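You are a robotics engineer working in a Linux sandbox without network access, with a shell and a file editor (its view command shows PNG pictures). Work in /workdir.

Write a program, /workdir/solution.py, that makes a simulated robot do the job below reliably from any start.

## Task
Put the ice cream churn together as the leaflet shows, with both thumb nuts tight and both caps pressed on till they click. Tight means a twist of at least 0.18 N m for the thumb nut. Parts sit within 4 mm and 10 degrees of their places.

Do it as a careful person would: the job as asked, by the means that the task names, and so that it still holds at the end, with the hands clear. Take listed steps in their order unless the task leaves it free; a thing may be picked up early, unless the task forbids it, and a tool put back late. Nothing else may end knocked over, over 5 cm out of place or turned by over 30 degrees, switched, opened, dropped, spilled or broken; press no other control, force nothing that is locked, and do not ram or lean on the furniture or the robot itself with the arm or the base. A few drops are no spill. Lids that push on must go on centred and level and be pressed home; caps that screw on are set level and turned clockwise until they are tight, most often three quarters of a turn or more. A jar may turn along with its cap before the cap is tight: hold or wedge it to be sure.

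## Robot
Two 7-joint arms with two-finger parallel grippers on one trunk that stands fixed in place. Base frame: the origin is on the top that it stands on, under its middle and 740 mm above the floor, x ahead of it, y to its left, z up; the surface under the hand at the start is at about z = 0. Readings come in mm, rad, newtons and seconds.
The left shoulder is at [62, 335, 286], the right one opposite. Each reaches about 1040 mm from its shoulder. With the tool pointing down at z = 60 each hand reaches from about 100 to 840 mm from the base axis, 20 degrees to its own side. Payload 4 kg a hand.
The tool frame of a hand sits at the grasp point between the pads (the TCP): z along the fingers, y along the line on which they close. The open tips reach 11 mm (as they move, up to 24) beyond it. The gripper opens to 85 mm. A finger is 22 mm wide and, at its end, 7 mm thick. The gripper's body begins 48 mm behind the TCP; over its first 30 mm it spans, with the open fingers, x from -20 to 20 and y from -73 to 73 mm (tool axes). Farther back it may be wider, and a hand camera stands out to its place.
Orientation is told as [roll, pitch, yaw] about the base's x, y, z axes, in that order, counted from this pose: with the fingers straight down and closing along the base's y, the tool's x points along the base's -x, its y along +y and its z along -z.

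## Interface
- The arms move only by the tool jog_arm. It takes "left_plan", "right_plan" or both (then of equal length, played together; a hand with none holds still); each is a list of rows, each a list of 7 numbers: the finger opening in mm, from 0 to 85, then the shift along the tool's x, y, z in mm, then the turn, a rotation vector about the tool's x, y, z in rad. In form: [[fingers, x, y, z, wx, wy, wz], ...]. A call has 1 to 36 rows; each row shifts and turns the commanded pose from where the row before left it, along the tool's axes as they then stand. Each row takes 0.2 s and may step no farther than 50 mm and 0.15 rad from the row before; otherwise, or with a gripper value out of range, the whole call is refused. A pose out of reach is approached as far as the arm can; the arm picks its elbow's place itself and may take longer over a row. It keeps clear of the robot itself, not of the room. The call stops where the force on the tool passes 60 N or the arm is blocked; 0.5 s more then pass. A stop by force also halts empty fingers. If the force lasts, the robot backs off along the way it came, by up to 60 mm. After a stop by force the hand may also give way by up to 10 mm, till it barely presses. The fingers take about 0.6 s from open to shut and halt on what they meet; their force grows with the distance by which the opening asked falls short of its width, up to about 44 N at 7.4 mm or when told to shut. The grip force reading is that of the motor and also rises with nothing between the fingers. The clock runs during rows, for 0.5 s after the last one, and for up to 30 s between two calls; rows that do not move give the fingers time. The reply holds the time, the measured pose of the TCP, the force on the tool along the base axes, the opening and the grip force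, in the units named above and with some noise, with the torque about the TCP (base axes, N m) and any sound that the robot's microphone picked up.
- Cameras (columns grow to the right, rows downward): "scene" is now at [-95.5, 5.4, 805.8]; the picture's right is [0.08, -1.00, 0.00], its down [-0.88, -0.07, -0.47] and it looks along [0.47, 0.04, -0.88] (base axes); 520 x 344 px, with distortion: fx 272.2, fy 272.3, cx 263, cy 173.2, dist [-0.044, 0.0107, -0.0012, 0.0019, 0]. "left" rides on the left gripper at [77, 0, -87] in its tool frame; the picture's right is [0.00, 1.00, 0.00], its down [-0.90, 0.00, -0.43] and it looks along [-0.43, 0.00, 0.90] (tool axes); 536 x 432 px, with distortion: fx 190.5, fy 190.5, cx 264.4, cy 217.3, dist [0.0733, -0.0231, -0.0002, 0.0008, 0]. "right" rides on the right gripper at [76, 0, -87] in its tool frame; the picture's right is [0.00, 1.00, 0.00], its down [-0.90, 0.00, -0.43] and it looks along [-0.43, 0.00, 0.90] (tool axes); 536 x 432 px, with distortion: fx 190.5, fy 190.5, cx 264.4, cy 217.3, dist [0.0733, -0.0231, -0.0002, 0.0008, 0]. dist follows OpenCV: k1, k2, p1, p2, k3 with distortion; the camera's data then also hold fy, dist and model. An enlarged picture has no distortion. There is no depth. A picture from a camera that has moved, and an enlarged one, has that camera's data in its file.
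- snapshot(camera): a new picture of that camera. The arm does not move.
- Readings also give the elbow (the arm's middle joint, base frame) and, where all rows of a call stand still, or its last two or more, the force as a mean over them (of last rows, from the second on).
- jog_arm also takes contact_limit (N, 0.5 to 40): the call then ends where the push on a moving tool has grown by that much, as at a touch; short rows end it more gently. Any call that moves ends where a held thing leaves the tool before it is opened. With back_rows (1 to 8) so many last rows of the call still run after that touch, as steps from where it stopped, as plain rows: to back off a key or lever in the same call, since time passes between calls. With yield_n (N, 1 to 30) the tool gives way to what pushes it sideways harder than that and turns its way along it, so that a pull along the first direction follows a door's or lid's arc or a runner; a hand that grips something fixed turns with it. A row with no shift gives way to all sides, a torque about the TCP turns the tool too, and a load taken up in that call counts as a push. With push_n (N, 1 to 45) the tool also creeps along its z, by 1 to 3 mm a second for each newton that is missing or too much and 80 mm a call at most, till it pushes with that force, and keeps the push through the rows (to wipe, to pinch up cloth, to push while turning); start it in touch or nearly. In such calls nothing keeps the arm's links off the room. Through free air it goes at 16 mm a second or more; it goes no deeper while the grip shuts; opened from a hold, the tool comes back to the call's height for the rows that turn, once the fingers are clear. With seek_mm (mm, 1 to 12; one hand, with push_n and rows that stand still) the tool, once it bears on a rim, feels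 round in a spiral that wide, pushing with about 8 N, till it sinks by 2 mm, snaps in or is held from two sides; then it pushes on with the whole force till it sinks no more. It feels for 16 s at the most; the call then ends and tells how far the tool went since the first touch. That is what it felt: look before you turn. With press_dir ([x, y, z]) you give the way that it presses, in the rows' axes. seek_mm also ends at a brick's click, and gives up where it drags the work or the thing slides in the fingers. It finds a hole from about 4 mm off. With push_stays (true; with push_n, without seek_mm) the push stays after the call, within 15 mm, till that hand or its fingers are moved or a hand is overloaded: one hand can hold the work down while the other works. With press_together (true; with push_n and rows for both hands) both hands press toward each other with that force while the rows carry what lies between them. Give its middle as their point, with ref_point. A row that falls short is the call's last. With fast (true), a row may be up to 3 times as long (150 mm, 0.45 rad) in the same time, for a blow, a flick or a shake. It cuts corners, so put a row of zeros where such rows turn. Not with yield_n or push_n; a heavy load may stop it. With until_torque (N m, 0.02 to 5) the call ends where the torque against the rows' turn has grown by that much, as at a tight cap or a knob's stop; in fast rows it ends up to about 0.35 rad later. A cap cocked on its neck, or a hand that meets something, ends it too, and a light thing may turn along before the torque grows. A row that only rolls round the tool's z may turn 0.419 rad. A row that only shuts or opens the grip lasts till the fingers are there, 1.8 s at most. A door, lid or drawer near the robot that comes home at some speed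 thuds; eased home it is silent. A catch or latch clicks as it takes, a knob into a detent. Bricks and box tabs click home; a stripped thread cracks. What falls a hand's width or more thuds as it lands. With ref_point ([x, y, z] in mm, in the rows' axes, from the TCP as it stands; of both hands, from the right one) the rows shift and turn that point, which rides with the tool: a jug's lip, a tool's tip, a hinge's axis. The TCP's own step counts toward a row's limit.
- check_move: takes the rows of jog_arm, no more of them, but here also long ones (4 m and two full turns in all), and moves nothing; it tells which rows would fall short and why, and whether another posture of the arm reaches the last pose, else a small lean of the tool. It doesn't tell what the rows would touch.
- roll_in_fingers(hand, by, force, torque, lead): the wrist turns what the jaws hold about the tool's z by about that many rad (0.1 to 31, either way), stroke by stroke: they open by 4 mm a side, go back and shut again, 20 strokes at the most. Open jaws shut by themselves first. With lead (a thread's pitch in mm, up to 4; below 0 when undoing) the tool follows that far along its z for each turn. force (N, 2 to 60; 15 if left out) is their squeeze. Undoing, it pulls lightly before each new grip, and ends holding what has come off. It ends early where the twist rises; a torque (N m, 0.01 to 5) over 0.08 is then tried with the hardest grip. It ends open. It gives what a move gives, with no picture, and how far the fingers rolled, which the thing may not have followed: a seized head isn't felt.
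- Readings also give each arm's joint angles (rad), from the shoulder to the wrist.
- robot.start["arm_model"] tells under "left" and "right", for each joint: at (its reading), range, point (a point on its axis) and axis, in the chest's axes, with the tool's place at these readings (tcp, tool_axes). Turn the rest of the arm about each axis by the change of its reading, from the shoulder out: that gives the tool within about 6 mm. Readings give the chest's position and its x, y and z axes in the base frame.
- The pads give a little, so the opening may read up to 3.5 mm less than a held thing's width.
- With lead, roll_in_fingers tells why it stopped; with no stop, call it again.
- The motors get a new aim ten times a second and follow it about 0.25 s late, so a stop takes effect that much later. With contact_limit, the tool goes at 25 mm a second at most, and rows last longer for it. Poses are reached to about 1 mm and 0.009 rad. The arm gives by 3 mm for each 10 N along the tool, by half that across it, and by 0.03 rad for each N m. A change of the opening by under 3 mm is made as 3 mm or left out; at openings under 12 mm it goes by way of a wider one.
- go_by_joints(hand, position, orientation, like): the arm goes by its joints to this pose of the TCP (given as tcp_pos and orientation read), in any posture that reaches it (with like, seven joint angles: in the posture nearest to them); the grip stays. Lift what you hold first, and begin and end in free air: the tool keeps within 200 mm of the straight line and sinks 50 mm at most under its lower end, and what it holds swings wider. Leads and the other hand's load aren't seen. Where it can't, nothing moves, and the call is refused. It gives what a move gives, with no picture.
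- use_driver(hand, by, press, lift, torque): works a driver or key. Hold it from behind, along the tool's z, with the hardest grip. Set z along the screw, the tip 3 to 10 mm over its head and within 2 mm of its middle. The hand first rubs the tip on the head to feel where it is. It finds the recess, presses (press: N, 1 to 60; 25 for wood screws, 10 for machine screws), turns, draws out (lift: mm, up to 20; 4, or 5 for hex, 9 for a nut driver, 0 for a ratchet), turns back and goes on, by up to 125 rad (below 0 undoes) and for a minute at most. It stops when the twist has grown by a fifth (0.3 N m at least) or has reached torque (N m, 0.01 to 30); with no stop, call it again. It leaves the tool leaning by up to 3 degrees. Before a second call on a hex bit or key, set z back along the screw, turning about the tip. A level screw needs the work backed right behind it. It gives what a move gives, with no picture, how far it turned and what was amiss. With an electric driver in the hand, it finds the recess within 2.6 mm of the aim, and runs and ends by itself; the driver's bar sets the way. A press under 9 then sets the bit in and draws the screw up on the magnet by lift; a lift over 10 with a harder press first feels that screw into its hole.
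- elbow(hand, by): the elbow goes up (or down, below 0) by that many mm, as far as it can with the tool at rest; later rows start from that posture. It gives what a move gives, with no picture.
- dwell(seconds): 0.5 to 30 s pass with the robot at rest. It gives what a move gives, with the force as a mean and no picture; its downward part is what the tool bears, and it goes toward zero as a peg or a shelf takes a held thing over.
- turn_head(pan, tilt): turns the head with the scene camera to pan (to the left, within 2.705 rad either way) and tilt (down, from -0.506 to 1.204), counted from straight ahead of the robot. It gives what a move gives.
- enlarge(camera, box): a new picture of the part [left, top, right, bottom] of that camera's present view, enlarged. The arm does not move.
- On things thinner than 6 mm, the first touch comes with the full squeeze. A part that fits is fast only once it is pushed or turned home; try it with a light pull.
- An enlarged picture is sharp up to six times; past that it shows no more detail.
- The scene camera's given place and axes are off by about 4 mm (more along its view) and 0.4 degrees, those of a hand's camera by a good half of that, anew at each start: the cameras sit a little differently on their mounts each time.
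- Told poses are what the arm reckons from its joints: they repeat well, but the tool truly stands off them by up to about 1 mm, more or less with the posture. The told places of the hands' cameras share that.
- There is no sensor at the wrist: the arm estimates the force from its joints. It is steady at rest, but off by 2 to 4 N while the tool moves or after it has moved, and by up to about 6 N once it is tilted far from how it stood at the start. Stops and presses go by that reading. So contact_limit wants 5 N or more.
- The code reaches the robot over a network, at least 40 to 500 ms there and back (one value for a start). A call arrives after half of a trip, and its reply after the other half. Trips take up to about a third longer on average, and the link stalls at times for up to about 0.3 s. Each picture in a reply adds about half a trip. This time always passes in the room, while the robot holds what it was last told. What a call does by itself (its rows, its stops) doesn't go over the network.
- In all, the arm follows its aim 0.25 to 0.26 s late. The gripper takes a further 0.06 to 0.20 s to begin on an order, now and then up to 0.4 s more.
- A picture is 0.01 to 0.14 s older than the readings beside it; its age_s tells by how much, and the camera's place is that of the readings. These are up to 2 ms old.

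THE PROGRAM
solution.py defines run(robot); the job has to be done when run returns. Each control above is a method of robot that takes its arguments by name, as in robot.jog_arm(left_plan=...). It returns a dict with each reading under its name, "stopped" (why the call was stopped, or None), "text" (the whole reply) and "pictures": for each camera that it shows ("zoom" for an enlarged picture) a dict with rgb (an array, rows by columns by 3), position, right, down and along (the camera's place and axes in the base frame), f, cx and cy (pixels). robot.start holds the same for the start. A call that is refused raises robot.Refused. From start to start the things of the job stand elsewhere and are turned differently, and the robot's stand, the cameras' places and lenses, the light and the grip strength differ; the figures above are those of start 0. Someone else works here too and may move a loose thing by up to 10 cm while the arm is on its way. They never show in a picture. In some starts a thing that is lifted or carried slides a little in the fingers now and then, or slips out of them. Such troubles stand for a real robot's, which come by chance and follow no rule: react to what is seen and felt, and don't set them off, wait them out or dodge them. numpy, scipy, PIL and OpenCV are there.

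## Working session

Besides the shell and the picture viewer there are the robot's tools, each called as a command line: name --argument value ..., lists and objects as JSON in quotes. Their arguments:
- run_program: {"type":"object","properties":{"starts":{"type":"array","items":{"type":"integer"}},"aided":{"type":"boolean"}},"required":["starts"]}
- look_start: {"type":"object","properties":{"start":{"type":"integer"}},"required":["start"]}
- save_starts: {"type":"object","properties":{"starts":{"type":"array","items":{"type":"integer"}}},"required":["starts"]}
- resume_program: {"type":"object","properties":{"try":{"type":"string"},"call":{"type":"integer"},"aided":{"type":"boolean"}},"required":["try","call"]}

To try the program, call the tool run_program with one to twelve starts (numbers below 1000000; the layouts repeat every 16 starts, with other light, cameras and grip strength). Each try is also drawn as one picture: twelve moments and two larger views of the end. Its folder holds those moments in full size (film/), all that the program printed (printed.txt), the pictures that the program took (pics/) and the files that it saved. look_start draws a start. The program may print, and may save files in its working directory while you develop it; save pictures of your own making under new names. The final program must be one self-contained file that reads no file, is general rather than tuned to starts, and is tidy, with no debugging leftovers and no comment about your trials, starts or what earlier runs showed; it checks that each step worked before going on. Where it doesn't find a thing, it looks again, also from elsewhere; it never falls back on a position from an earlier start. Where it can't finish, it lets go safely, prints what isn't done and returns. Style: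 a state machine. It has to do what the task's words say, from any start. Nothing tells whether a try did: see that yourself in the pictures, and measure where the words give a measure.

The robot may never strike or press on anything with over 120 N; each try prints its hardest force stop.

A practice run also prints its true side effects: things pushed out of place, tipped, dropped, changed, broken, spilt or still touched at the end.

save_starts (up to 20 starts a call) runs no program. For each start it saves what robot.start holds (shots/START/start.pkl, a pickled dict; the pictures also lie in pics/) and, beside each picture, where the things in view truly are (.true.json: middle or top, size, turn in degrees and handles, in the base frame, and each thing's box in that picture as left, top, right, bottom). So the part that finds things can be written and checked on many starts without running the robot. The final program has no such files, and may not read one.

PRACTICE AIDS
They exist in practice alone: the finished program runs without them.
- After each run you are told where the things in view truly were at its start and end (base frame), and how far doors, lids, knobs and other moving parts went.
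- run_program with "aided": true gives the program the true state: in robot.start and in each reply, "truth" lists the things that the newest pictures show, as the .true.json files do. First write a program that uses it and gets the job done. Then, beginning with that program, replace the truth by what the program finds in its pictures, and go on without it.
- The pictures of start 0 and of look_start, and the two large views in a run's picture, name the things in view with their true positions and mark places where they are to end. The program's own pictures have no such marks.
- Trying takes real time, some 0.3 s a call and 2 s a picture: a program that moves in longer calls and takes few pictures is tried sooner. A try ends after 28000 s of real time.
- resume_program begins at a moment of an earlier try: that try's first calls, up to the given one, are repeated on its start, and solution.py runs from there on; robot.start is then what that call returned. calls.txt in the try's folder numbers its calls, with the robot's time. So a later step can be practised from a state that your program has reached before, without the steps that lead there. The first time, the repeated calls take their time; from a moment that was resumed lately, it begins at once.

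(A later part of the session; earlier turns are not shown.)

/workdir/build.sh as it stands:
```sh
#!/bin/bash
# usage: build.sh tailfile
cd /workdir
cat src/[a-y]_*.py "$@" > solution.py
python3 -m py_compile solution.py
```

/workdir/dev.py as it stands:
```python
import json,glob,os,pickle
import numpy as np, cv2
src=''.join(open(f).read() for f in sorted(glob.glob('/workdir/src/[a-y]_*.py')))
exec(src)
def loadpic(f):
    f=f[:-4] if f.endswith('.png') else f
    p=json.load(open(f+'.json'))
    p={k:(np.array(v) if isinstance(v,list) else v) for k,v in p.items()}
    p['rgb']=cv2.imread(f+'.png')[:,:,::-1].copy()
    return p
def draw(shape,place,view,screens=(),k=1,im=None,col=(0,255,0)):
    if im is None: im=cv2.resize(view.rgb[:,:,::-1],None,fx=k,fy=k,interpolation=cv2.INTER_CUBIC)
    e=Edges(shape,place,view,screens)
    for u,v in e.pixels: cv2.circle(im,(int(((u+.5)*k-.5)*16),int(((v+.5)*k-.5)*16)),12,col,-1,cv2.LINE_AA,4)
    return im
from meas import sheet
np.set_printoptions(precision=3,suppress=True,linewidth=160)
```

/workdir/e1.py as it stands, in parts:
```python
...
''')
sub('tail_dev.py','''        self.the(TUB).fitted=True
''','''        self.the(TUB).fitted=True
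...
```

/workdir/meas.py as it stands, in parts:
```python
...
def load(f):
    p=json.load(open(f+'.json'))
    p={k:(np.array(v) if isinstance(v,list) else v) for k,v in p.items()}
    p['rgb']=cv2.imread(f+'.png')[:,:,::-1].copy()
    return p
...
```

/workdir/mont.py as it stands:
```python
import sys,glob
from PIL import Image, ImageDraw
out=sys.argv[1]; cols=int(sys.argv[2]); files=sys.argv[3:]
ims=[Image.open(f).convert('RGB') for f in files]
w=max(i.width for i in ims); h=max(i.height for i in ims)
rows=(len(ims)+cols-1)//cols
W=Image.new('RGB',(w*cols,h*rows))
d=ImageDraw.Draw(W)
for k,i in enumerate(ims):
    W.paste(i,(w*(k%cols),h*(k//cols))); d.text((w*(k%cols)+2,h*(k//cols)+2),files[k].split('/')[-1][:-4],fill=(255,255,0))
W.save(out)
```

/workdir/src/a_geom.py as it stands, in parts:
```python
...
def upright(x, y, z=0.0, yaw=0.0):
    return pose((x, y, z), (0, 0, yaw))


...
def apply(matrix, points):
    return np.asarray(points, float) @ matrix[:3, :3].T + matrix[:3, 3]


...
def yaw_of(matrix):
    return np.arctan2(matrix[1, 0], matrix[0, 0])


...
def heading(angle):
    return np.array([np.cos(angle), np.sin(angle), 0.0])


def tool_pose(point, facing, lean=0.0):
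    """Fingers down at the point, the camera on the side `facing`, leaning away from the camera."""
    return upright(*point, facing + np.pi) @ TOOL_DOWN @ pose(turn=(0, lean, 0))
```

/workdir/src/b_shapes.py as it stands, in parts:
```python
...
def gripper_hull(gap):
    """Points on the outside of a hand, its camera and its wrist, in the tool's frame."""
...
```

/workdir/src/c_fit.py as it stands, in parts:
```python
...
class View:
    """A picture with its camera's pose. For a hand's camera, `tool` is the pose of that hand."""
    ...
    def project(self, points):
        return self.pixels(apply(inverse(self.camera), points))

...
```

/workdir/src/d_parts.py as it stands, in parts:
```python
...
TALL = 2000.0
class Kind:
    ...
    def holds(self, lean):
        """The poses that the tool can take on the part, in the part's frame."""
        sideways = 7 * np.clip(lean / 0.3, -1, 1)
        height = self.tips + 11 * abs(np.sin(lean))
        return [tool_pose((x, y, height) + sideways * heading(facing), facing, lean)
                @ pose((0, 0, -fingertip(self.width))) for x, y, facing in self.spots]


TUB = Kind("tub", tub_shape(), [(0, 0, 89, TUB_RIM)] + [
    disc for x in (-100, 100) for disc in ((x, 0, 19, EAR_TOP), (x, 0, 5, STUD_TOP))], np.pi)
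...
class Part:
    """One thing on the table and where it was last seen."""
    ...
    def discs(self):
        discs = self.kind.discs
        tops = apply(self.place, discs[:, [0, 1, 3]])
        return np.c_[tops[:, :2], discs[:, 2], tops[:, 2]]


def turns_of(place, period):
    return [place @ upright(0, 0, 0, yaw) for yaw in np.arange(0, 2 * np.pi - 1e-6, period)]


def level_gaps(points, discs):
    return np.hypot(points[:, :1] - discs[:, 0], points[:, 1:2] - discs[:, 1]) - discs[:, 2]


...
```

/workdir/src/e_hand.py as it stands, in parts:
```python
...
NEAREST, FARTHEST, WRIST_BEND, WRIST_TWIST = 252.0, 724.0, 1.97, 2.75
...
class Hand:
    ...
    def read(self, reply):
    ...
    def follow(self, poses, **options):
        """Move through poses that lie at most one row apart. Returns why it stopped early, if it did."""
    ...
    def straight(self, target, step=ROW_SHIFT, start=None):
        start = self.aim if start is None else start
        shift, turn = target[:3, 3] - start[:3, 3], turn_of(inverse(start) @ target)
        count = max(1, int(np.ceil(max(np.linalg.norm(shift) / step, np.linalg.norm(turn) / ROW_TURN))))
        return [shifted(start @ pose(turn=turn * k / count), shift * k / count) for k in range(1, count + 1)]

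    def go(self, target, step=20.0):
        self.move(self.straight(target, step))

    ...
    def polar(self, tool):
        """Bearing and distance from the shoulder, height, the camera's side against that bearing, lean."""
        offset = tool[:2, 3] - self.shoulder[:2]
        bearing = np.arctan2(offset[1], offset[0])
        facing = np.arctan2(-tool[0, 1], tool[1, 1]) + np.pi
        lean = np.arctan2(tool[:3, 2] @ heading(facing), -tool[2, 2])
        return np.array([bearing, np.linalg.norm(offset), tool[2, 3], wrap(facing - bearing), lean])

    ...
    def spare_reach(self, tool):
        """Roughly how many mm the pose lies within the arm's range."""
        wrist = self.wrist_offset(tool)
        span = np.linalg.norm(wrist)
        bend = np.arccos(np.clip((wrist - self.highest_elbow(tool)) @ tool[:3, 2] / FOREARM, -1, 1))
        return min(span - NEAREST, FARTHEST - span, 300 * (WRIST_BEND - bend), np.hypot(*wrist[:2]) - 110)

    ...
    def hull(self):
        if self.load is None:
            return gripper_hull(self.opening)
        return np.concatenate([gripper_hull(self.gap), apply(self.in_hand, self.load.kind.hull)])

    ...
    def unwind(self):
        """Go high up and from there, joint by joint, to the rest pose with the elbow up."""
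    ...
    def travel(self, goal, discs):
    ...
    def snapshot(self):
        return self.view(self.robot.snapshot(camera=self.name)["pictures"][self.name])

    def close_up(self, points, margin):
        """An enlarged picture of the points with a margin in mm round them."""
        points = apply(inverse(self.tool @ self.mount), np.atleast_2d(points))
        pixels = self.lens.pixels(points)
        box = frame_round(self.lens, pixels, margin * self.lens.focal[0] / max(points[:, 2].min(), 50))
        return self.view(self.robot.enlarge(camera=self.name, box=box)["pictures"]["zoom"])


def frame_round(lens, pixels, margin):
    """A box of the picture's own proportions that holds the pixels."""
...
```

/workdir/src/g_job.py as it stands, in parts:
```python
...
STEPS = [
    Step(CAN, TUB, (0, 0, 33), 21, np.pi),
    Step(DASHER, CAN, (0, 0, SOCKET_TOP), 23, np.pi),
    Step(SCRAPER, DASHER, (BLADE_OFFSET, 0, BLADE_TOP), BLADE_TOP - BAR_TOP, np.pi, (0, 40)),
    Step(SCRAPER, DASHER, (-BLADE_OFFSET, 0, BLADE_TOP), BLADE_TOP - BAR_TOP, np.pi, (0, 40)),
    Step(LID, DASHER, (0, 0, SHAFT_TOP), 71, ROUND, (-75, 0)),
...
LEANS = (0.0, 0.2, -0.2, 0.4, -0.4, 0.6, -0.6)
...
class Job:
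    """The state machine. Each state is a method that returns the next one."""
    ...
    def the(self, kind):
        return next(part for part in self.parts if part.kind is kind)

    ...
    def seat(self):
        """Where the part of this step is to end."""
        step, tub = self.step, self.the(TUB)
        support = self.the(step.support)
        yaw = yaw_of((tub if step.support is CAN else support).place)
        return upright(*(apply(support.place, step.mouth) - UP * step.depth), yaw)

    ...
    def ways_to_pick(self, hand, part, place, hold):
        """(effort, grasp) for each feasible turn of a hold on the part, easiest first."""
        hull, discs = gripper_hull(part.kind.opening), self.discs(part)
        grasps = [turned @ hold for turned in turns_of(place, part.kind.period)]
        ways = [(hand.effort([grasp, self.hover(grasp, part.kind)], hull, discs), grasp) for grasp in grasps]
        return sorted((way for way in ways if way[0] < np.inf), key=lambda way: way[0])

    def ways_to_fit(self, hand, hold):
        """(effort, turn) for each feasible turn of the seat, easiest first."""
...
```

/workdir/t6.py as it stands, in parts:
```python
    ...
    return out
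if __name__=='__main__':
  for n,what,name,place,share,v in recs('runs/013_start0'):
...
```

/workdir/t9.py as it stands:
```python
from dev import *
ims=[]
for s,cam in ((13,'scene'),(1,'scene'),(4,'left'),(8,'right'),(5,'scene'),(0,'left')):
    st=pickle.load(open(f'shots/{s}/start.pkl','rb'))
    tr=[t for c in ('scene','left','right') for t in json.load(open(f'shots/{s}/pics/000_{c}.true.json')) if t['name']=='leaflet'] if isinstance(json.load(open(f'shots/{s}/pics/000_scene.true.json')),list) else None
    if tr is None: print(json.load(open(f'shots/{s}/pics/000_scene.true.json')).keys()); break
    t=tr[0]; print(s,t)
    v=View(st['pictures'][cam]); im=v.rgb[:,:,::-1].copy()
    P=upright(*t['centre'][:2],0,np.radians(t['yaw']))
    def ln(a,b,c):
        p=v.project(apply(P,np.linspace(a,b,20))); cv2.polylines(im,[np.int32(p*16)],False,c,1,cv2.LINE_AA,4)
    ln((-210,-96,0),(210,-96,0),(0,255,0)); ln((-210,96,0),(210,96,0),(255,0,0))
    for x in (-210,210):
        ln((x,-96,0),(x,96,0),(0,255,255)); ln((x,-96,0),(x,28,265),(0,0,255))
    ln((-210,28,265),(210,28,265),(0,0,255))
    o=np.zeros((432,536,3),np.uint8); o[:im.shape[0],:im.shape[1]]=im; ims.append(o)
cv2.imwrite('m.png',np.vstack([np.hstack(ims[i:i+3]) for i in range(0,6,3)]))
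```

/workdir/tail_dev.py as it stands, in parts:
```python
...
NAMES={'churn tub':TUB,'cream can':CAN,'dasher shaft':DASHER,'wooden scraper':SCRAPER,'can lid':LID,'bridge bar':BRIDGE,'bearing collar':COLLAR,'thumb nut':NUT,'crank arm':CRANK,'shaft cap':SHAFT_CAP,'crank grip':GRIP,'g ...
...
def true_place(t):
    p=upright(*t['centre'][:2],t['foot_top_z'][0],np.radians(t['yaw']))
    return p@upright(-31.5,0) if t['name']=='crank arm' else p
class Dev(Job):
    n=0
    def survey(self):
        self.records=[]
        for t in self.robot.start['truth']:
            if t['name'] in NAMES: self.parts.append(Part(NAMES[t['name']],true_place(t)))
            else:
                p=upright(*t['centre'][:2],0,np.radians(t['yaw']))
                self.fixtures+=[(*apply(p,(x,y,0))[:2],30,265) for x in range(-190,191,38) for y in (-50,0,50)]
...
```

View /workdir/m.png

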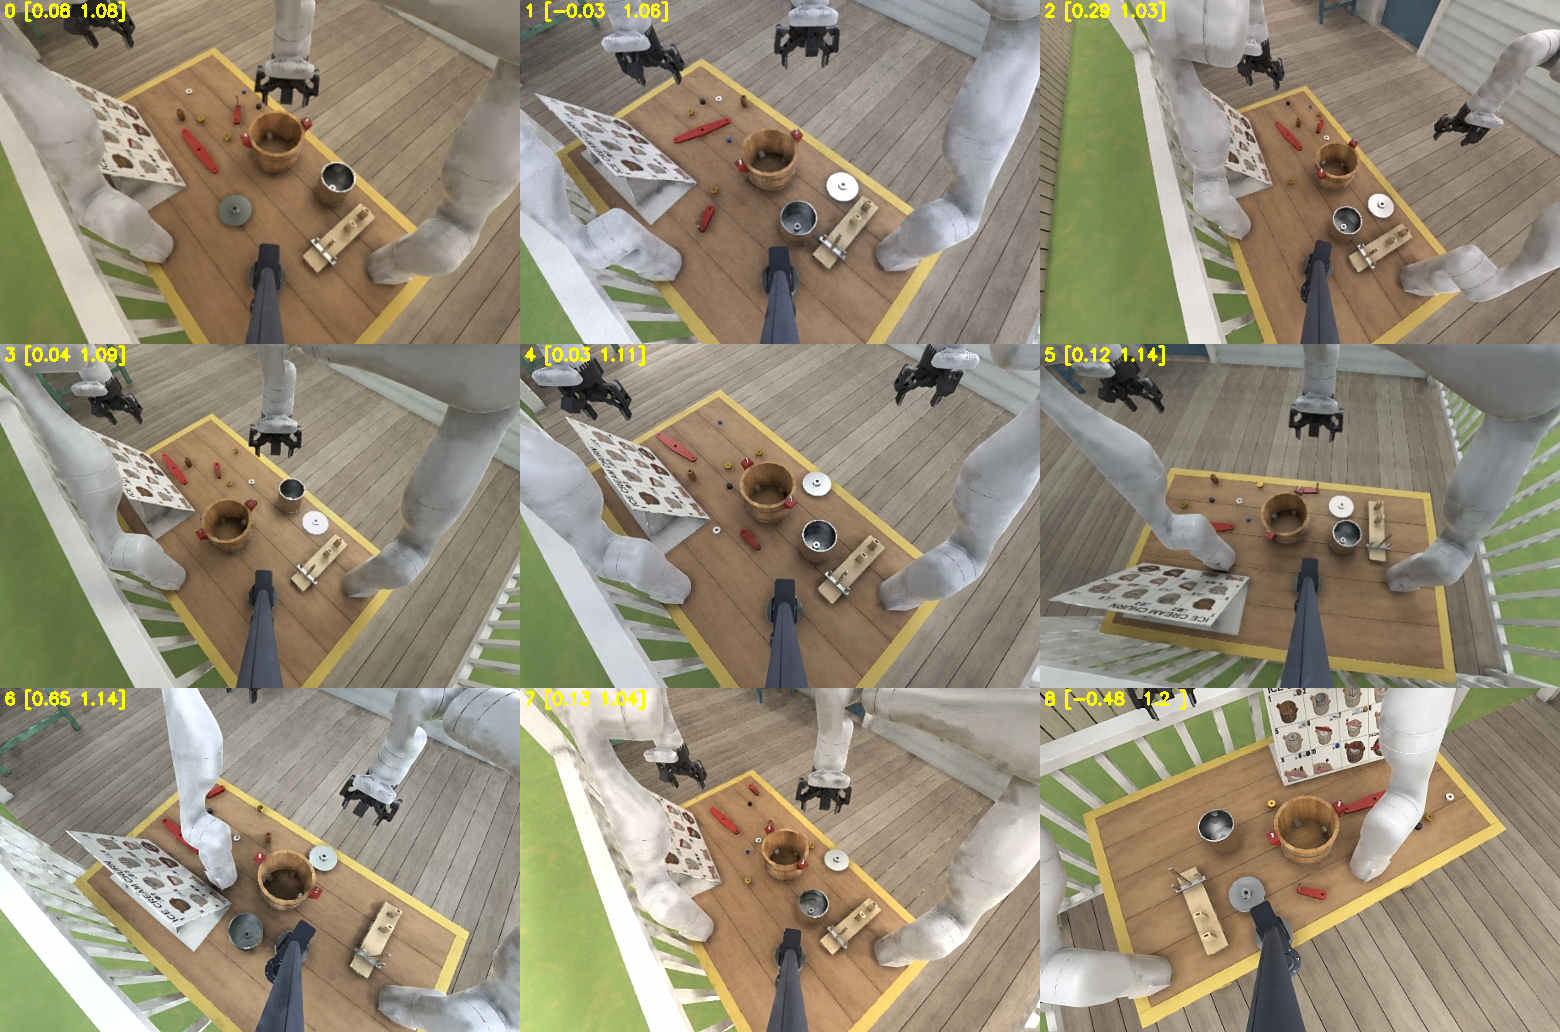

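```bash
cd /workdir && cat >> dev.py <<'E'
def things(s):
    out=[]
    for c in ('scene','left','right'):
        for t in json.load(open(f'/workdir/shots/{s}/pics/000_{c}.true.json'))['things']:
            if not any(o['name']==t['name'] and o['centre']==t['centre'] for o in out): out.append(t)
    return out
def start_of(s): return pickle.load(open(f'/workdir/shots/{s}/start.pkl','rb'))
E
python3 - <<'E'
s=open('/workdir/t9.py').read()
i=s.index('    tr=['); j=s.index('    t=tr[0]')
s=s[:i]+"    tr=[t for t in things(s) if t['name']=='leaflet']\n"+s[j:]
s=s.replace("((13,'scene'),(1,'scene'),(4,'left'),(8,'right'),(5,'scene'),(0,'left'))","((13,'scene'),(4,'left'),(8,'right'))").replace("np.vstack([np.hstack(ims[i:i+3]) for i in range(0,6,3)])","np.hstack(ims)")
open('/workdir/t9.py','w').write(s)
E
python3 t9.py && python3 -c "
from dev import *
print([len(things(s)) for s in range(16)])"
```

```text
13 {'name': 'leaflet', 'centre': [403.0, 499.0, 133.0], 'size': [420.0, 193.0, 265.0], 'yaw': 60.0, 'tilt': 0, 'foot_top_z': [0.0, 265.0], 'box': [92, 111, 195, 210]}
4 {'name': 'leaflet', 'centre': [376.0, 472.0, 133.0], 'size': [420.0, 193.0, 265.0], 'yaw': 44.0, 'tilt': 0, 'foot_top_z': [0.0, 265.0], 'box': [45, 71, 191, 211]}
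8 {'name': 'leaflet', 'centre': [487.0, -463.0, 133.0], 'size': [420.0, 193.0, 265.0], 'yaw': -99.0, 'tilt': 0, 'foot_top_z': [0.0, 265.0], 'box': [221, -8, 354, 98]}
[15, 15, 15, 15, 15, 14, 14, 15, 15, 15, 15, 15, 15, 15, 15, 15]
```

View /workdir/m.png

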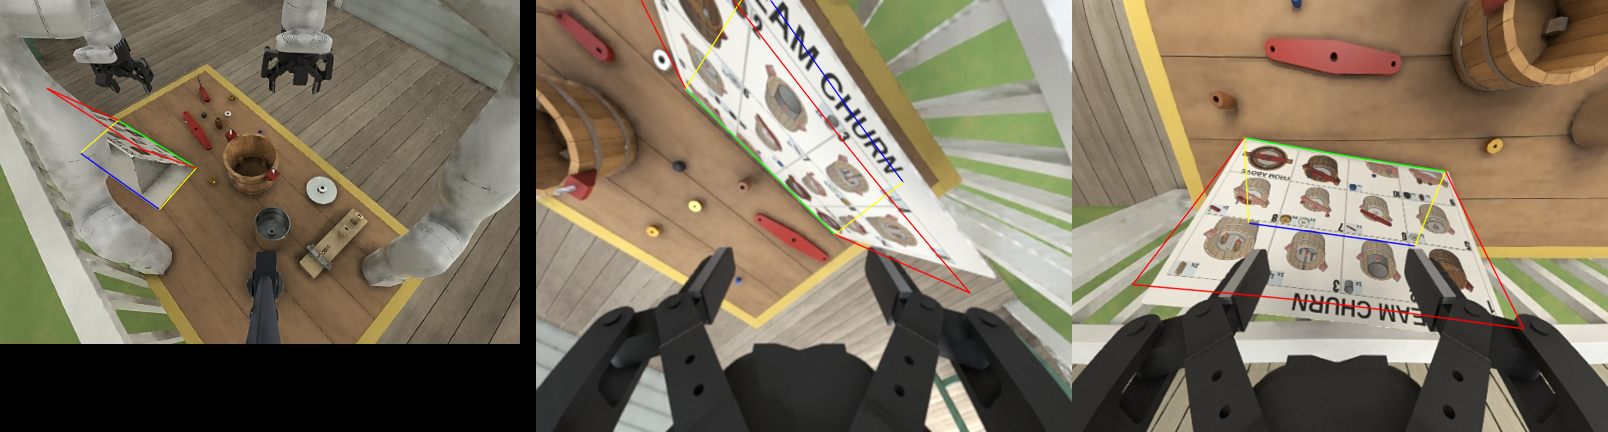

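```bash
cd /workdir && cat > plan_test.py <<'E'
from dev import *
import sys,time
exec(open('tail_dev.py').read().split('class Dev')[0])
class R:
    def __init__(s,k): s.start=start_of(k)
def leaflet_discs(place):
    return [(*apply(place,(x,y,0))[:2],20,min(265,1.8*(y+116))) for x in np.linspace(-196,196,15) for y in (-82,-55,-28,0,28,55,80)]
def setup(k):
    job=Job(R(k))
    for t in things(k):
        if t['name'] in NAMES: job.parts.append(Part(NAMES[t['name']],true_place(t)))
        else: job.fixtures+=leaflet_discs(upright(*t['centre'][:2],0,np.radians(t['yaw'])))
    job.the(TUB).fitted=True
    return job
if __name__=='__main__':
  for k in range(16):
    job=setup(k); out=[]
    for step in STEPS:
        parts=[p for p in job.parts if p.kind is step.kind and not p.fitted]
        if not parts: out.append(step.kind.name+':unseen'); job.steps.pop(0); continue
        part=parts[0]; txt=''
        for hand in job.hands.values():
            pk=[any(job.ways_to_pick(hand,part,part.place,h) for h in step.kind.holds(l)) for l in LEANS]
            ft=any(job.ways_to_fit(hand,h) for h in step.kind.holds(0))
            txt+=hand.name[0].upper() if pk[0] and ft else ''
            if not(pk[0] and ft): txt+='('+hand.name[0]+':'+(f'p{LEANS[pk.index(True)]}' if any(pk) else '')+('f' if ft else '')+')'
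        if 'L' not in txt and 'R' not in txt: out.append(step.kind.name+txt)
        part.place,part.fitted=job.seat(),True; job.steps.pop(0)
    print(k,out)
E
python3 plan_test.py
```

```text
0 []
1 []
2 []
3 ['bridge(l:f)(r:f)', 'grip cap(l:f)(r:f)']
4 ['collar(l:p-0.2f)(r:p0.2f)', 'crank arm(l:p0.6f)(r:p0.6f)']
5 ['bridge(l:p0.6f)(r:p0.2f)', 'crank arm(l:p0.6f)(r:p0.6f)']
6 ['dasher(l:p0.4f)(r:p-0.2f)', 'bridge(l:p-0.2f)(r:f)', 'collar(l:p0.4f)(r:p0.2f)', 'thumb nut(l:p0.0)(r:p0.4f)', 'thumb nut(l:p0.4f)(r:p0.4f)', 'grip cap(l:p0.2f)(r:p0.4f)']
7 ['thumb nut(l:p-0.2f)(r:p-0.2f)', 'crank arm(l:p0.2f)(r:f)']
8 ['scraper(l:f)(r:p0.0)', 'bridge(l:p0.4f)(r:p0.2f)', 'shaft cap(l:f)(r:p0.2f)', 'grip cap(l:p0.6f)(r:p0.2f)']
9 []
10 ['scraper(l:p-0.4f)(r:p-0.6f)', 'scraper(l:p-0.2f)(r:p0.6f)']
11 ['shaft cap(l:p0.2f)(r:f)']
12 ['dasher(l:f)(r:f)']
13 ['thumb nut(l:p0.4f)(r:p-0.2f)']
14 []
15 ['dasher(l:f)(r:f)']
```

```bash
cd /workdir && cat > why.py <<'E'
from plan_test import *
def owner(job,d):
    for p in job.parts:
        if (np.abs(p.discs()-d).sum(1)<1e-6).any(): return p.kind.name
    return 'mast' if d[0]==0 else 'arm' if d[3]==TALL else 'leaflet'
for k in range(16):
    job=setup(k)
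    for step in STEPS:
        parts=[p for p in job.parts if p.kind is step.kind and not p.fitted]
        if not parts: job.steps.pop(0); continue
        part=parts[0]
        ok=any(job.ways_to_pick(hand,part,part.place,h) and job.ways_to_fit(hand,h) for hand in job.hands.values() for h in step.kind.holds(0))
        if not ok:
            print(k,step.kind.name,part.place[:2,3].round(),round(np.degrees(yaw_of(part.place))))
            for hand in job.hands.values():
                best=None; discs=job.discs(part); hull=gripper_hull(part.kind.opening)
                for h in step.kind.holds(0):
                    for t in turns_of(part.place,part.kind.period):
                        g=t@h; pts=apply(g,hull)
                        m=np.maximum(level_gaps(pts,discs),pts[:,2:]-discs[:,3]); i,j=np.unravel_index(m.argmin(),m.shape)
                        c=(abs(hand.polar(g)[3])<WRIST_TWIST,m.min(),owner(job,discs[j]),hull[i].round(),round(hand.spare_reach(g)),round(hand.polar(g)[1]),round(hand.polar(g)[3],2))
                        if best is None or c[:2]>best[:2]: best=c
                print('    ',hand.name,'room %.0f'%best[1],*best[2:4],'reach,dist,twist',best[4:])
        part.place,part.fitted=job.seat(),True; job.steps.pop(0)
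E
python3 why.py
```

```text
3 bridge [555. 436.] 41
     left room -5 leaflet [  0. -49. -21.] reach,dist,twist (217, 505, np.float64(0.52))
     right room -5 leaflet [  0. -49. -21.] reach,dist,twist (-191, 914, np.float64(-0.29))
3 grip cap [298. 259.] -68
     left room -8 tub [-56.  26. -73.] reach,dist,twist (3, 250, np.float64(0.7))
     right room -8 tub [-56.  26. -73.] reach,dist,twist (84, 638, np.float64(-0.81))
4 collar [253. 230.] -171
     left room -0 leaflet [-14. -40. -17.] reach,dist,twist (-27, 219, np.float64(-0.65))
     right room -0 leaflet [-14. -40. -17.] reach,dist,twist (126, 596, np.float64(-2.4))
4 crank arm [244. 138.] -134
     left room -17 tub [ 20.  69. -78.] reach,dist,twist (23, 270, np.float64(1.64))
     right room -17 tub [ 20.  69. -78.] reach,dist,twist (219, 502, np.float64(-0.4))
5 bridge [174. 429.] 98
     left room 28 arm [-20. -71. -78.] reach,dist,twist (-96, 148, np.float64(1.03))
     right room 28 arm [-20. -71. -78.] reach,dist,twist (-48, 770, np.float64(0.28))
5 crank arm [390.  67.] -85
     left room -7 tub [ 20. -69. -78.] reach,dist,twist (180, 429, np.float64(2.35))
     right room -7 tub [ 20. -69. -78.] reach,dist,twist (207, 514, np.float64(0.78))
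6 dasher [ 115. -200.] 90
     left room -14 arm [105.  26. -73.] reach,dist,twist (154, 538, np.float64(-0.1))
     right room 29 arm [-56. -26. -73.] reach,dist,twist (-15, 143, np.float64(0.36))
6 bridge [ 83. 571.] 86
     left room 74 thumb nut [-20.  68. -55.] reach,dist,twist (-10, 237, np.float64(0.03))
     right room 74 thumb nut [-20.  68. -55.] reach,dist,twist (-182, 905, np.float64(-0.05))
6 collar [206. 392.] -129
     left room 37 arm [ 20.  69. -78.] reach,dist,twist (-87, 157, np.float64(-2.1))
     right room 37 arm [-20. -69. -78.] reach,dist,twist (-17, 739, np.float64(0.04))
6 thumb nut [368. 403.] 178
     left room 79 crank grip [-56.  26. -73.] reach,dist,twist (68, 316, np.float64(0.53))
     right room 79 crank grip [-56.  26. -73.] reach,dist,twist (-74, 797, np.float64(-0.43))
6 thumb nut [178. 464.] 71
     left room 30 grip cap [11. 22. 22.] reach,dist,twist (-70, 175, np.float64(-0.64))
     right room 30 grip cap [11. 22. 22.] reach,dist,twist (-83, 806, np.float64(-1.24))
6 grip cap [221. 470.] -96
     left room 101 arm [-20. -68. -78.] reach,dist,twist (-35, 210, np.float64(0.77))
     right room 101 arm [-20. -68. -78.] reach,dist,twist (-96, 819, np.float64(0.09))
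7 thumb nut [461. -45.] -169
     left room -2 tub [-56.   0. -73.] reach,dist,twist (172, 550, np.float64(-0.09))
     right room -2 tub [-56.   0. -73.] reach,dist,twist (229, 492, np.float64(-1.48))
7 crank arm [804. 295.] -138
     left room 70 shaft cap [-20. -65. -55.] reach,dist,twist (-17, 740, np.float64(0.79))
     right room 70 shaft cap [-20. -65. -55.] reach,dist,twist (-246, 968, np.float64(0.03))
8 scraper [ 70. 150.] -90
     left room 9 mast [105.  26. -73.] reach,dist,twist (-38, 182, np.float64(-0.04))
     right room 22 scraper [ 0. 30.  6.] reach,dist,twist (228, 483, np.float64(0.02))
8 bridge [ 238. -477.] -96
     left room 42 grip cap [ 14.  49. -21.] reach,dist,twist (-107, 830, np.float64(-0.32))
     right room 42 grip cap [ 14.  49. -21.] reach,dist,twist (-21, 226, np.float64(-1.0))
8 shaft cap [  90. -547.] 124
     left room 59 grip cap [-20.   0. -48.] reach,dist,twist (-159, 882, np.float64(-1.53))
     right room 59 grip cap [-20.   0. -48.] reach,dist,twist (-32, 214, np.float64(-1.63))
8 grip cap [ 171. -533.] 124
     left room 115 arm [-56.  26. -73.] reach,dist,twist (-152, 874, np.float64(0.21))
     right room 115 arm [-56.  26. -73.] reach,dist,twist (-20, 226, np.float64(-0.17))
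10 scraper [ 127. -269.] 45
     left room -20 arm [ -58.    0. -320.] reach,dist,twist (113, 601, np.float64(2.26))
     right room -20 arm [ -58.    0. -320.] reach,dist,twist (-108, 90, np.float64(-0.01))
10 scraper [  85. -226.] 45
     left room -3 arm [-56.  26. -73.] reach,dist,twist (158, 555, np.float64(2.32))
     right room -3 arm [-56.  26. -73.] reach,dist,twist (-95, 109, np.float64(-0.6))
11 shaft cap [792. 254.] -145
     left room 91 grip cap [-56.   0. -73.] reach,dist,twist (-17, 740, np.float64(-0.59))
     right room 91 grip cap [-56.   0. -73.] reach,dist,twist (-215, 937, np.float64(-1.38))
12 dasher [ 81. -81.] 45
     left room -7 mast [  0. -67. -78.] reach,dist,twist (199, 410, np.float64(2.32))
     right room -7 mast [  0. -67. -78.] reach,dist,twist (64, 253, np.float64(-0.72))
13 thumb nut [329. 197.] -61
     left room -8 tub [-56. -26. -73.] reach,dist,twist (52, 299, np.float64(2.55))
     right room -3 tub [-56. -26. -73.] reach,dist,twist (128, 594, np.float64(1.49))
15 dasher [ 81. -81.] 45
     left room -7 mast [  0. -67. -78.] reach,dist,twist (205, 417, np.float64(2.31))
     right room -7 mast [  0. -67. -78.] reach,dist,twist (64, 254, np.float64(-0.72))
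```

```bash
cd /workdir && cat > tail_look.py <<'E'

def run(robot):
    job=Job(robot)
    L,Rt=job.hands['left'],job.hands['right']
    for h in (L,Rt): h.unwind()
    D=np.array(job.fixtures,float)
    def shot(name,v,hull=None):
        im=v.rgb[:,:,::-1].copy()
        if hull is not None:
            for u,w in v.project(hull): cv2.circle(im,(int(u*16),int(w*16)),24,(0,255,0),-1,cv2.LINE_AA,4)
        cv2.imwrite(name+'.jpg',im)
    Rt.opening=30.
    Rt.travel(tool_pose((450,-120,260),0.0),D)
    L.go(tool_pose((450,330,420),-np.pi/2+0.0,0) if False else L.aim)
    L.travel(tool_pose((450,200,330),-np.pi/2+np.pi,0),D)
    L.go(tool_pose((450,200,330),-np.pi/2+np.pi,1.0))
    hull=apply(Rt.tool,gripper_hull(30))
    shot('side',L.close_up(hull[hull[:,2]<480],20),hull)
    L.go(tool_pose((450,200,330),-np.pi/2+np.pi,0))
    L.travel(L.rest,D)
    Rt.travel(tool_pose((300,-150,330),-0.45,0),D)
    Rt.go(tool_pose((300,-150,330),-0.45,0.7))
    pts=np.array([(*(55*heading(a))[:2],z) for z in (0,100,200,300,400,500) for a in np.arange(12)*np.pi/6])
    shot('mast1',Rt.snapshot(),pts)
    Rt.go(tool_pose((300,-150,330),-0.45,0))
    Rt.travel(tool_pose((330,100,330),0.3,0),D)
    Rt.go(tool_pose((330,100,330),0.3,0.7))
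    shot('mast2',Rt.snapshot(),np.r_[pts,pts*(52/55,52/55,1)+L.shoulder*(1,1,0)])
    robot.turn_head(pan=0,tilt=0.2); robot.snapshot(camera='scene')
    for pan in (1.3,2.6,-1.3,-2.6):
        robot.turn_head(pan=pan,tilt=0.3); shot(f'pan{pan}',View(robot.snapshot(camera='scene')['pictures']['scene']))
E
./build.sh tail_look.py
```

```text
(no output)
```

run_program --starts '[0]'

```text
start 0: the program crashed; ended at 33 s after 8 calls; force stops 0; side effects: none; picture: runs/018_start0/film.png
truly, at the start (base frame, mm): churn tub middle [414.0, 6.0, 81.0], turned 114.0 degrees; cream can middle [286.0, -184.0, 53.0], turned -147.0 degrees; dasher shaft middle [81.0, -152.0, 83.0], turned 45.0 degrees; can lid middle [192.0, 115.0, 13.0], turned 179.0 degrees; wooden scraper middle [198.0, -269.0, 51.0], turned 45.0 degrees; wooden scraper middle [156.0, -226.0, 51.0], turned 45.0 degrees; bridge bar middle [400.0, 272.0, 5.0], turned 43.0 degrees; bearing collar middle [672.0, 369.0, 4.0], turned 103.0 degrees; crank arm middle [570.0, 159.0, 37.0], turned 3.0 degrees; crank grip middle [535.0, 365.0, 25.0], turned -71.0 degrees; thumb nut middle [462.0, 181.0, 8.0], turned 91.0 degrees; thumb nut middle [533.0, 291.0, 8.0], turned 151.0 degrees; shaft cap middle [617.0, 82.0, 9.0], turned -31.0 degrees; grip cap middle [688.0, 149.0, 8.0], turned -170.0 degrees; leaflet middle [353.0, 497.0, 133.0], turned 42.0 degrees
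truly, at the end (base frame, mm): churn tub middle [414.0, 6.0, 81.0], turned 114.0 degrees; cream can middle [286.0, -184.0, 53.0], turned -147.0 degrees; dasher shaft middle [81.0, -152.0, 83.0], turned 45.0 degrees; can lid middle [192.0, 115.0, 13.0], turned 179.0 degrees; wooden scraper middle [198.0, -269.0, 51.0], turned 45.0 degrees; wooden scraper middle [156.0, -226.0, 51.0], turned 45.0 degrees; bridge bar middle [400.0, 272.0, 5.0], turned 43.0 degrees; bearing collar middle [672.0, 369.0, 4.0], turned 103.0 degrees; crank arm middle [570.0, 159.0, 37.0], turned 3.0 degrees; crank grip middle [535.0, 365.0, 25.0], turned -71.0 degrees; thumb nut middle [462.0, 181.0, 8.0], turned 91.0 degrees; thumb nut middle [533.0, 291.0, 8.0], turned 151.0 degrees; shaft cap middle [617.0, 82.0, 9.0], turned -31.0 degrees; grip cap middle [688.0, 149.0, 8.0], turned -170.0 degrees; leaflet middle [353.0, 497.0, 133.0], turned 42.0 degrees
Traceback (most recent call last):
  File "solution.py", line 1154, in run
    L.go(tool_pose((450,200,330),-np.pi/2+np.pi,1.0))
    ~~~~^^^^^^^^^^^^^^^^^^^^^^^^^^^^^^^^^^^^^^^^^^^^^
  File "solution.py", line 663, in go
    self.move(self.straight(target, step))
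    ~~~~~~~~~^^^^^^^^^^^^^^^^^^^^^^^^^^^^^
  File "solution.py", line 651, in move
    raise Trouble(f"the {self.name} hand was stopped: {stop}")
<run_path>.Trouble: the left hand was stopped: out of reach
```

```bash
cd /workdir && cat > tail_look.py <<'E'

def run(robot):
    job=Job(robot)
    L,Rt=job.hands['left'],job.hands['right']
    for h in (L,Rt): h.unwind()
    D=np.array(job.fixtures,float)
    def shot(name,v,hull=None):
        im=v.rgb[:,:,::-1].copy()
        if hull is not None:
            for u,w in v.project(hull): cv2.circle(im,(int(u*16),int(w*16)),24,(0,255,0),-1,cv2.LINE_AA,4)
        cv2.imwrite(name+'.jpg',im)
    Rt.opening=30.
    Rt.travel(tool_pose((500,-200,200),0.0),D)
    hull=apply(Rt.tool,gripper_hull(30))
    for name,(f,lean) in dict(side=(-np.pi/2,-0.5)).items():
        L.travel(tool_pose((500,150,340),f,0),D)
        L.follow(L.straight(tool_pose((500,150,340),f,lean)))
        shot(name,L.close_up(hull[hull[:,2]<380],20),hull)
        L.follow(L.straight(tool_pose((500,150,340),f,0)))
    L.travel(L.rest,D)
    pts=np.array([(*(55*heading(a))[:2],z) for z in (0,100,200,300,400,500) for a in np.arange(12)*np.pi/6])
    for name,(p,f) in dict(mast1=((280,-150,330),-0.45),mast2=((330,100,330),0.3),mast3=((100,-30+230,330),1.1))  .items():
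      try:
        Rt.travel(tool_pose(p,f,0),D)
        Rt.follow(Rt.straight(tool_pose(p,f,0.45)))
        shot(name,Rt.snapshot(),np.r_[pts,pts*(52/55,52/55,1)+L.shoulder*(1,1,0)])
        Rt.follow(Rt.straight(tool_pose(p,f,0)))
      except Trouble as e: print(e)
      if name=='mast2': break
    Rt.travel(Rt.rest,D)
    for pan in (0,1.3,2.6,-1.3):
        robot.turn_head(pan=pan,tilt=0.4); shot(f'pan{pan}',View(robot.snapshot(camera='scene')['pictures']['scene']))
E
./build.sh tail_look.py
```

```text
(no output)
```

run_program --starts '[0]'

```text
start 0: the program crashed; ended at 45 s after 13 calls; force stops 0; side effects: none; picture: runs/019_start0/film.png
truly, at the start (base frame, mm): churn tub middle [414.0, 6.0, 81.0], turned 114.0 degrees; cream can middle [286.0, -184.0, 53.0], turned -147.0 degrees; dasher shaft middle [81.0, -152.0, 83.0], turned 45.0 degrees; can lid middle [192.0, 115.0, 13.0], turned 179.0 degrees; wooden scraper middle [198.0, -269.0, 51.0], turned 45.0 degrees; wooden scraper middle [156.0, -226.0, 51.0], turned 45.0 degrees; bridge bar middle [400.0, 272.0, 5.0], turned 43.0 degrees; bearing collar middle [672.0, 369.0, 4.0], turned 103.0 degrees; crank arm middle [570.0, 159.0, 37.0], turned 3.0 degrees; crank grip middle [535.0, 365.0, 25.0], turned -71.0 degrees; thumb nut middle [462.0, 181.0, 8.0], turned 91.0 degrees; thumb nut middle [533.0, 291.0, 8.0], turned 151.0 degrees; shaft cap middle [617.0, 82.0, 9.0], turned -31.0 degrees; grip cap middle [688.0, 149.0, 8.0], turned -170.0 degrees; leaflet middle [353.0, 497.0, 133.0], turned 42.0 degrees
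truly, at the end (base frame, mm): churn tub middle [414.0, 6.0, 81.0], turned 114.0 degrees; cream can middle [286.0, -184.0, 53.0], turned -147.0 degrees; dasher shaft middle [81.0, -152.0, 83.0], turned 45.0 degrees; can lid middle [192.0, 115.0, 13.0], turned 179.0 degrees; wooden scraper middle [198.0, -269.0, 51.0], turned 45.0 degrees; wooden scraper middle [156.0, -226.0, 51.0], turned 45.0 degrees; bridge bar middle [400.0, 272.0, 5.0], turned 43.0 degrees; bearing collar middle [672.0, 369.0, 4.0], turned 103.0 degrees; crank arm middle [570.0, 159.0, 37.0], turned 3.0 degrees; crank grip middle [535.0, 365.0, 25.0], turned -71.0 degrees; thumb nut middle [462.0, 181.0, 8.0], turned 91.0 degrees; thumb nut middle [533.0, 291.0, 8.0], turned 151.0 degrees; shaft cap middle [617.0, 82.0, 9.0], turned -31.0 degrees; grip cap middle [688.0, 149.0, 8.0], turned -170.0 degrees; leaflet middle [353.0, 497.0, 133.0], turned 42.0 degrees
Traceback (most recent call last):
  File "solution.py", line 1164, in run
    shot(name,Rt.snapshot(),np.r_[pts,pts*(52/55,52/55,1)+L.shoulder*(1,1,0)])
    ~~~~^^^^^^^^^^^^^^^^^^^^^^^^^^^^^^^^^^^^^^^^^^^^^^^^^^^^^^^^^^^^^^^^^^^^^^
  File "solution.py", line 1148, in shot
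    for u,w in v.project(hull): cv2.circle(im,(int(u*16),int(w*16)),24,(0,255,0),-1,cv2.LINE_AA,4)
                                ~~~~~~~~~~^^^^^^^^^^^^^^^^^^^^^^^^^^^^^^^^^^^^^^^^^^^^^^^^^^^^^^^^
cv2.error: OpenCV(4.12.0) :-1: error: (-5:Bad argument) in function 'circle'
> Overload resolution failed:
>  - Can't parse 'center'. Sequence item with index 0 has a wrong type
>  - Can't parse 'center'. Sequence item with index 0 has a wrong type
```

```bash
cd /workdir && d=runs/019_start0; python3 mont.py m.png 3 $d/side.jpg $d/mast*.jpg $d/pan0.jpg $d/pan1.3.jpg $d/pan2.6.jpg
```

```text
Traceback (most recent call last):
  File "/workdir/mont.py", line 4, in <module>
    ims=[Image.open(f).convert('RGB') for f in files]
         ~~~~~~~~~~^^^
FileNotFoundError: [Errno 2] No such file or directory: 'runs/019_start0/mast*.jpg'
```

View /workdir/m.png

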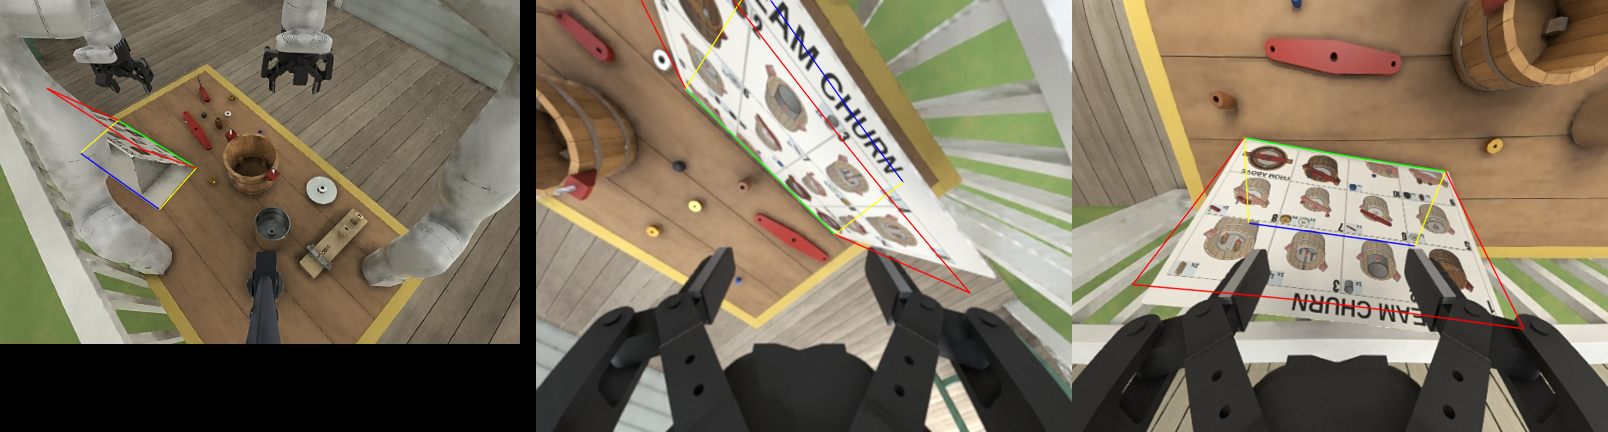

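```bash
cd /workdir && rm m.png; sed -i 's/for u,w in v.project(hull):/for u,w in np.clip(v.project(hull),-99,999):/' tail_look.py && ./build.sh tail_look.py
```

```text
(no output)
```

run_program --starts '[0]'

```text
start 0: the program ran to its end; ended at 69 s after 27 calls; force stops 0; side effects: none; picture: runs/020_start0/film.png
truly, at the start (base frame, mm): churn tub middle [414.0, 6.0, 81.0], turned 114.0 degrees; cream can middle [286.0, -184.0, 53.0], turned -147.0 degrees; dasher shaft middle [81.0, -152.0, 83.0], turned 45.0 degrees; can lid middle [192.0, 115.0, 13.0], turned 179.0 degrees; wooden scraper middle [198.0, -269.0, 51.0], turned 45.0 degrees; wooden scraper middle [156.0, -226.0, 51.0], turned 45.0 degrees; bridge bar middle [400.0, 272.0, 5.0], turned 43.0 degrees; bearing collar middle [672.0, 369.0, 4.0], turned 103.0 degrees; crank arm middle [570.0, 159.0, 37.0], turned 3.0 degrees; crank grip middle [535.0, 365.0, 25.0], turned -71.0 degrees; thumb nut middle [462.0, 181.0, 8.0], turned 91.0 degrees; thumb nut middle [533.0, 291.0, 8.0], turned 151.0 degrees; shaft cap middle [617.0, 82.0, 9.0], turned -31.0 degrees; grip cap middle [688.0, 149.0, 8.0], turned -170.0 degrees; leaflet middle [353.0, 497.0, 133.0], turned 42.0 degrees
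truly, at the end (base frame, mm): churn tub middle [414.0, 6.0, 81.0], turned 114.0 degrees; cream can middle [286.0, -184.0, 53.0], turned -147.0 degrees; can lid middle [192.0, 115.0, 13.0], turned 179.0 degrees; bridge bar middle [400.0, 272.0, 5.0], turned 43.0 degrees; bearing collar middle [672.0, 369.0, 4.0], turned 103.0 degrees; crank arm middle [570.0, 159.0, 37.0], turned 3.0 degrees; crank grip middle [535.0, 365.0, 25.0], turned -71.0 degrees; thumb nut middle [462.0, 181.0, 8.0], turned 91.0 degrees; thumb nut middle [533.0, 291.0, 8.0], turned 151.0 degrees; shaft cap middle [617.0, 82.0, 9.0], turned -31.0 degrees; grip cap middle [688.0, 149.0, 8.0], turned -170.0 degrees; leaflet middle [353.0, 497.0, 133.0], turned 42.0 degrees
```

```bash
cd /workdir && d=runs/020_start0; python3 mont.py m.png 3 $d/side.jpg $d/mast*.jpg $d/pan0.jpg $d/pan1.3.jpg $d/pan2.6.jpg
```

```text
(no output)
```

View /workdir/m.png

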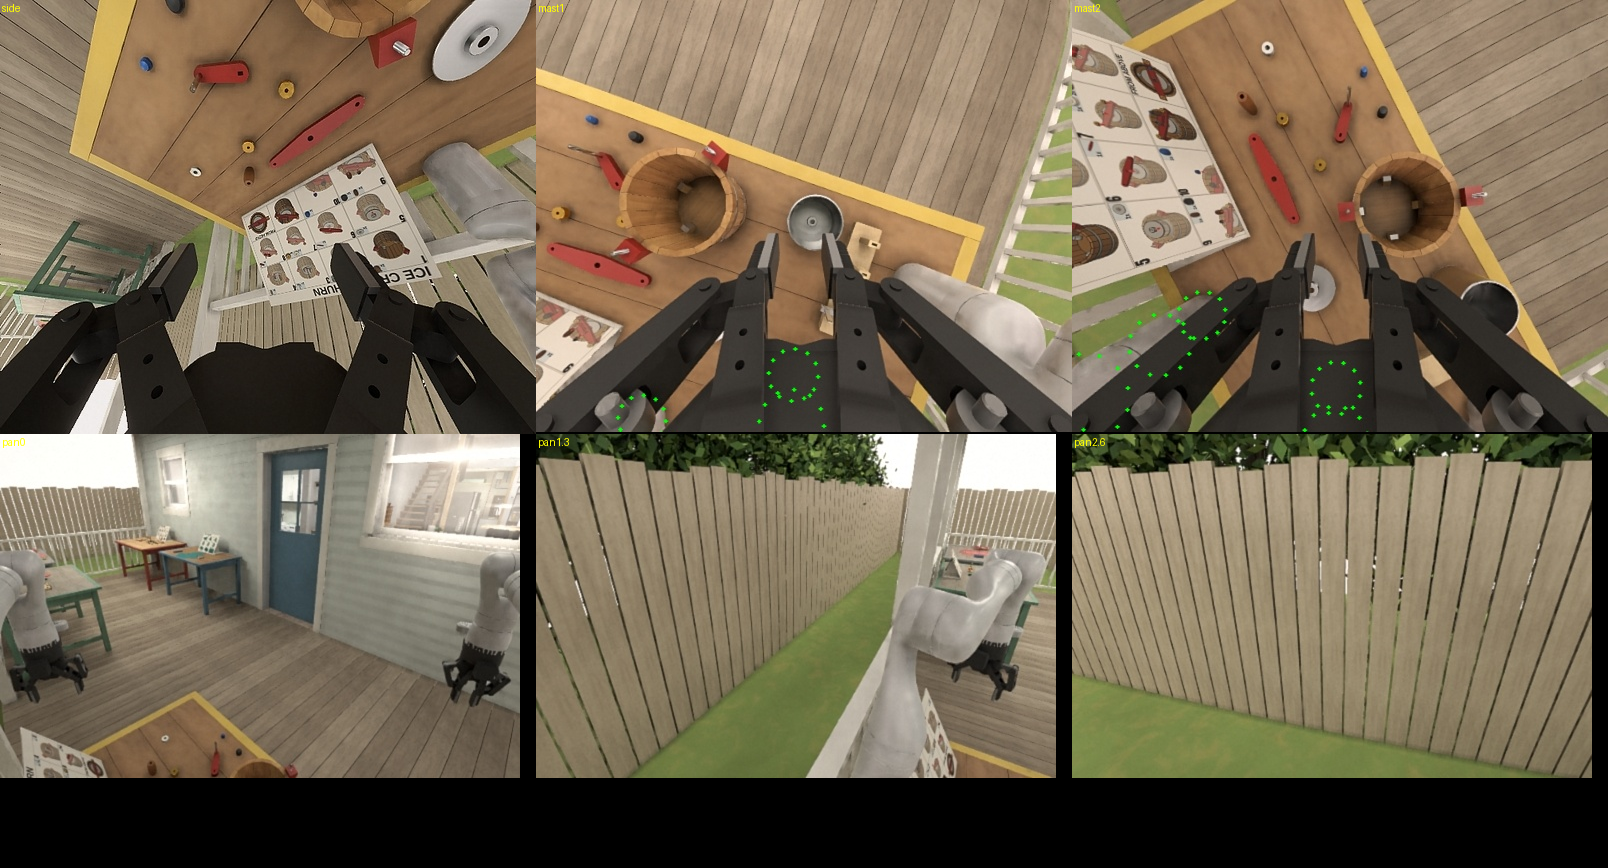

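```bash
cd /workdir && cat > tail_look.py <<'E'

def run(robot):
    job=Job(robot)
    L,Rt=job.hands['left'],job.hands['right']
    for h in (L,Rt): h.unwind()
    D=np.array(job.fixtures,float)
    def shot(name,v,hull=None):
        im=v.rgb[:,:,::-1].copy()
        if hull is not None:
            for u,w in np.clip(v.project(hull),-99,999): cv2.circle(im,(int(u*16),int(w*16)),20,(0,255,0),-1,cv2.LINE_AA,4)
        cv2.imwrite(name+'.jpg',im)
    Rt.opening=30.
    lens=View(robot.turn_head(pan=0,tilt=0.35)['pictures']['scene']) if 0 else None
    robot.turn_head(pan=0,tilt=0.35)
    lens=View(robot.snapshot(camera='scene')['pictures']['scene'])
    for name,f in (('side',np.pi/2),('front',0)):
        Rt.travel(tool_pose((420,0,480),f),D)
        hull=apply(Rt.tool,gripper_hull(30))
        shot(name,View(robot.enlarge(camera='scene',box=frame_round(lens,lens.project(hull[hull[:,2]<660]),10))['pictures']['zoom']),hull)
    pts=np.array([(*(r*heading(a))[:2],z) for z,r in ((0,55),(100,35),(200,35),(300,35),(400,35)) for a in np.arange(12)*np.pi/6])
    for name,(p,f) in dict(mast1=((230,0,380),np.pi/2),mast2=((100,200,380),0.0)).items():
        Rt.travel(tool_pose(p,f,0),D)
        shot(name,Rt.snapshot(),np.r_[pts,pts*(50/35,50/35,1)+L.shoulder*(1,1,0)])
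    raise SystemExit
E
./build.sh tail_look.py
```

```text
(no output)
```

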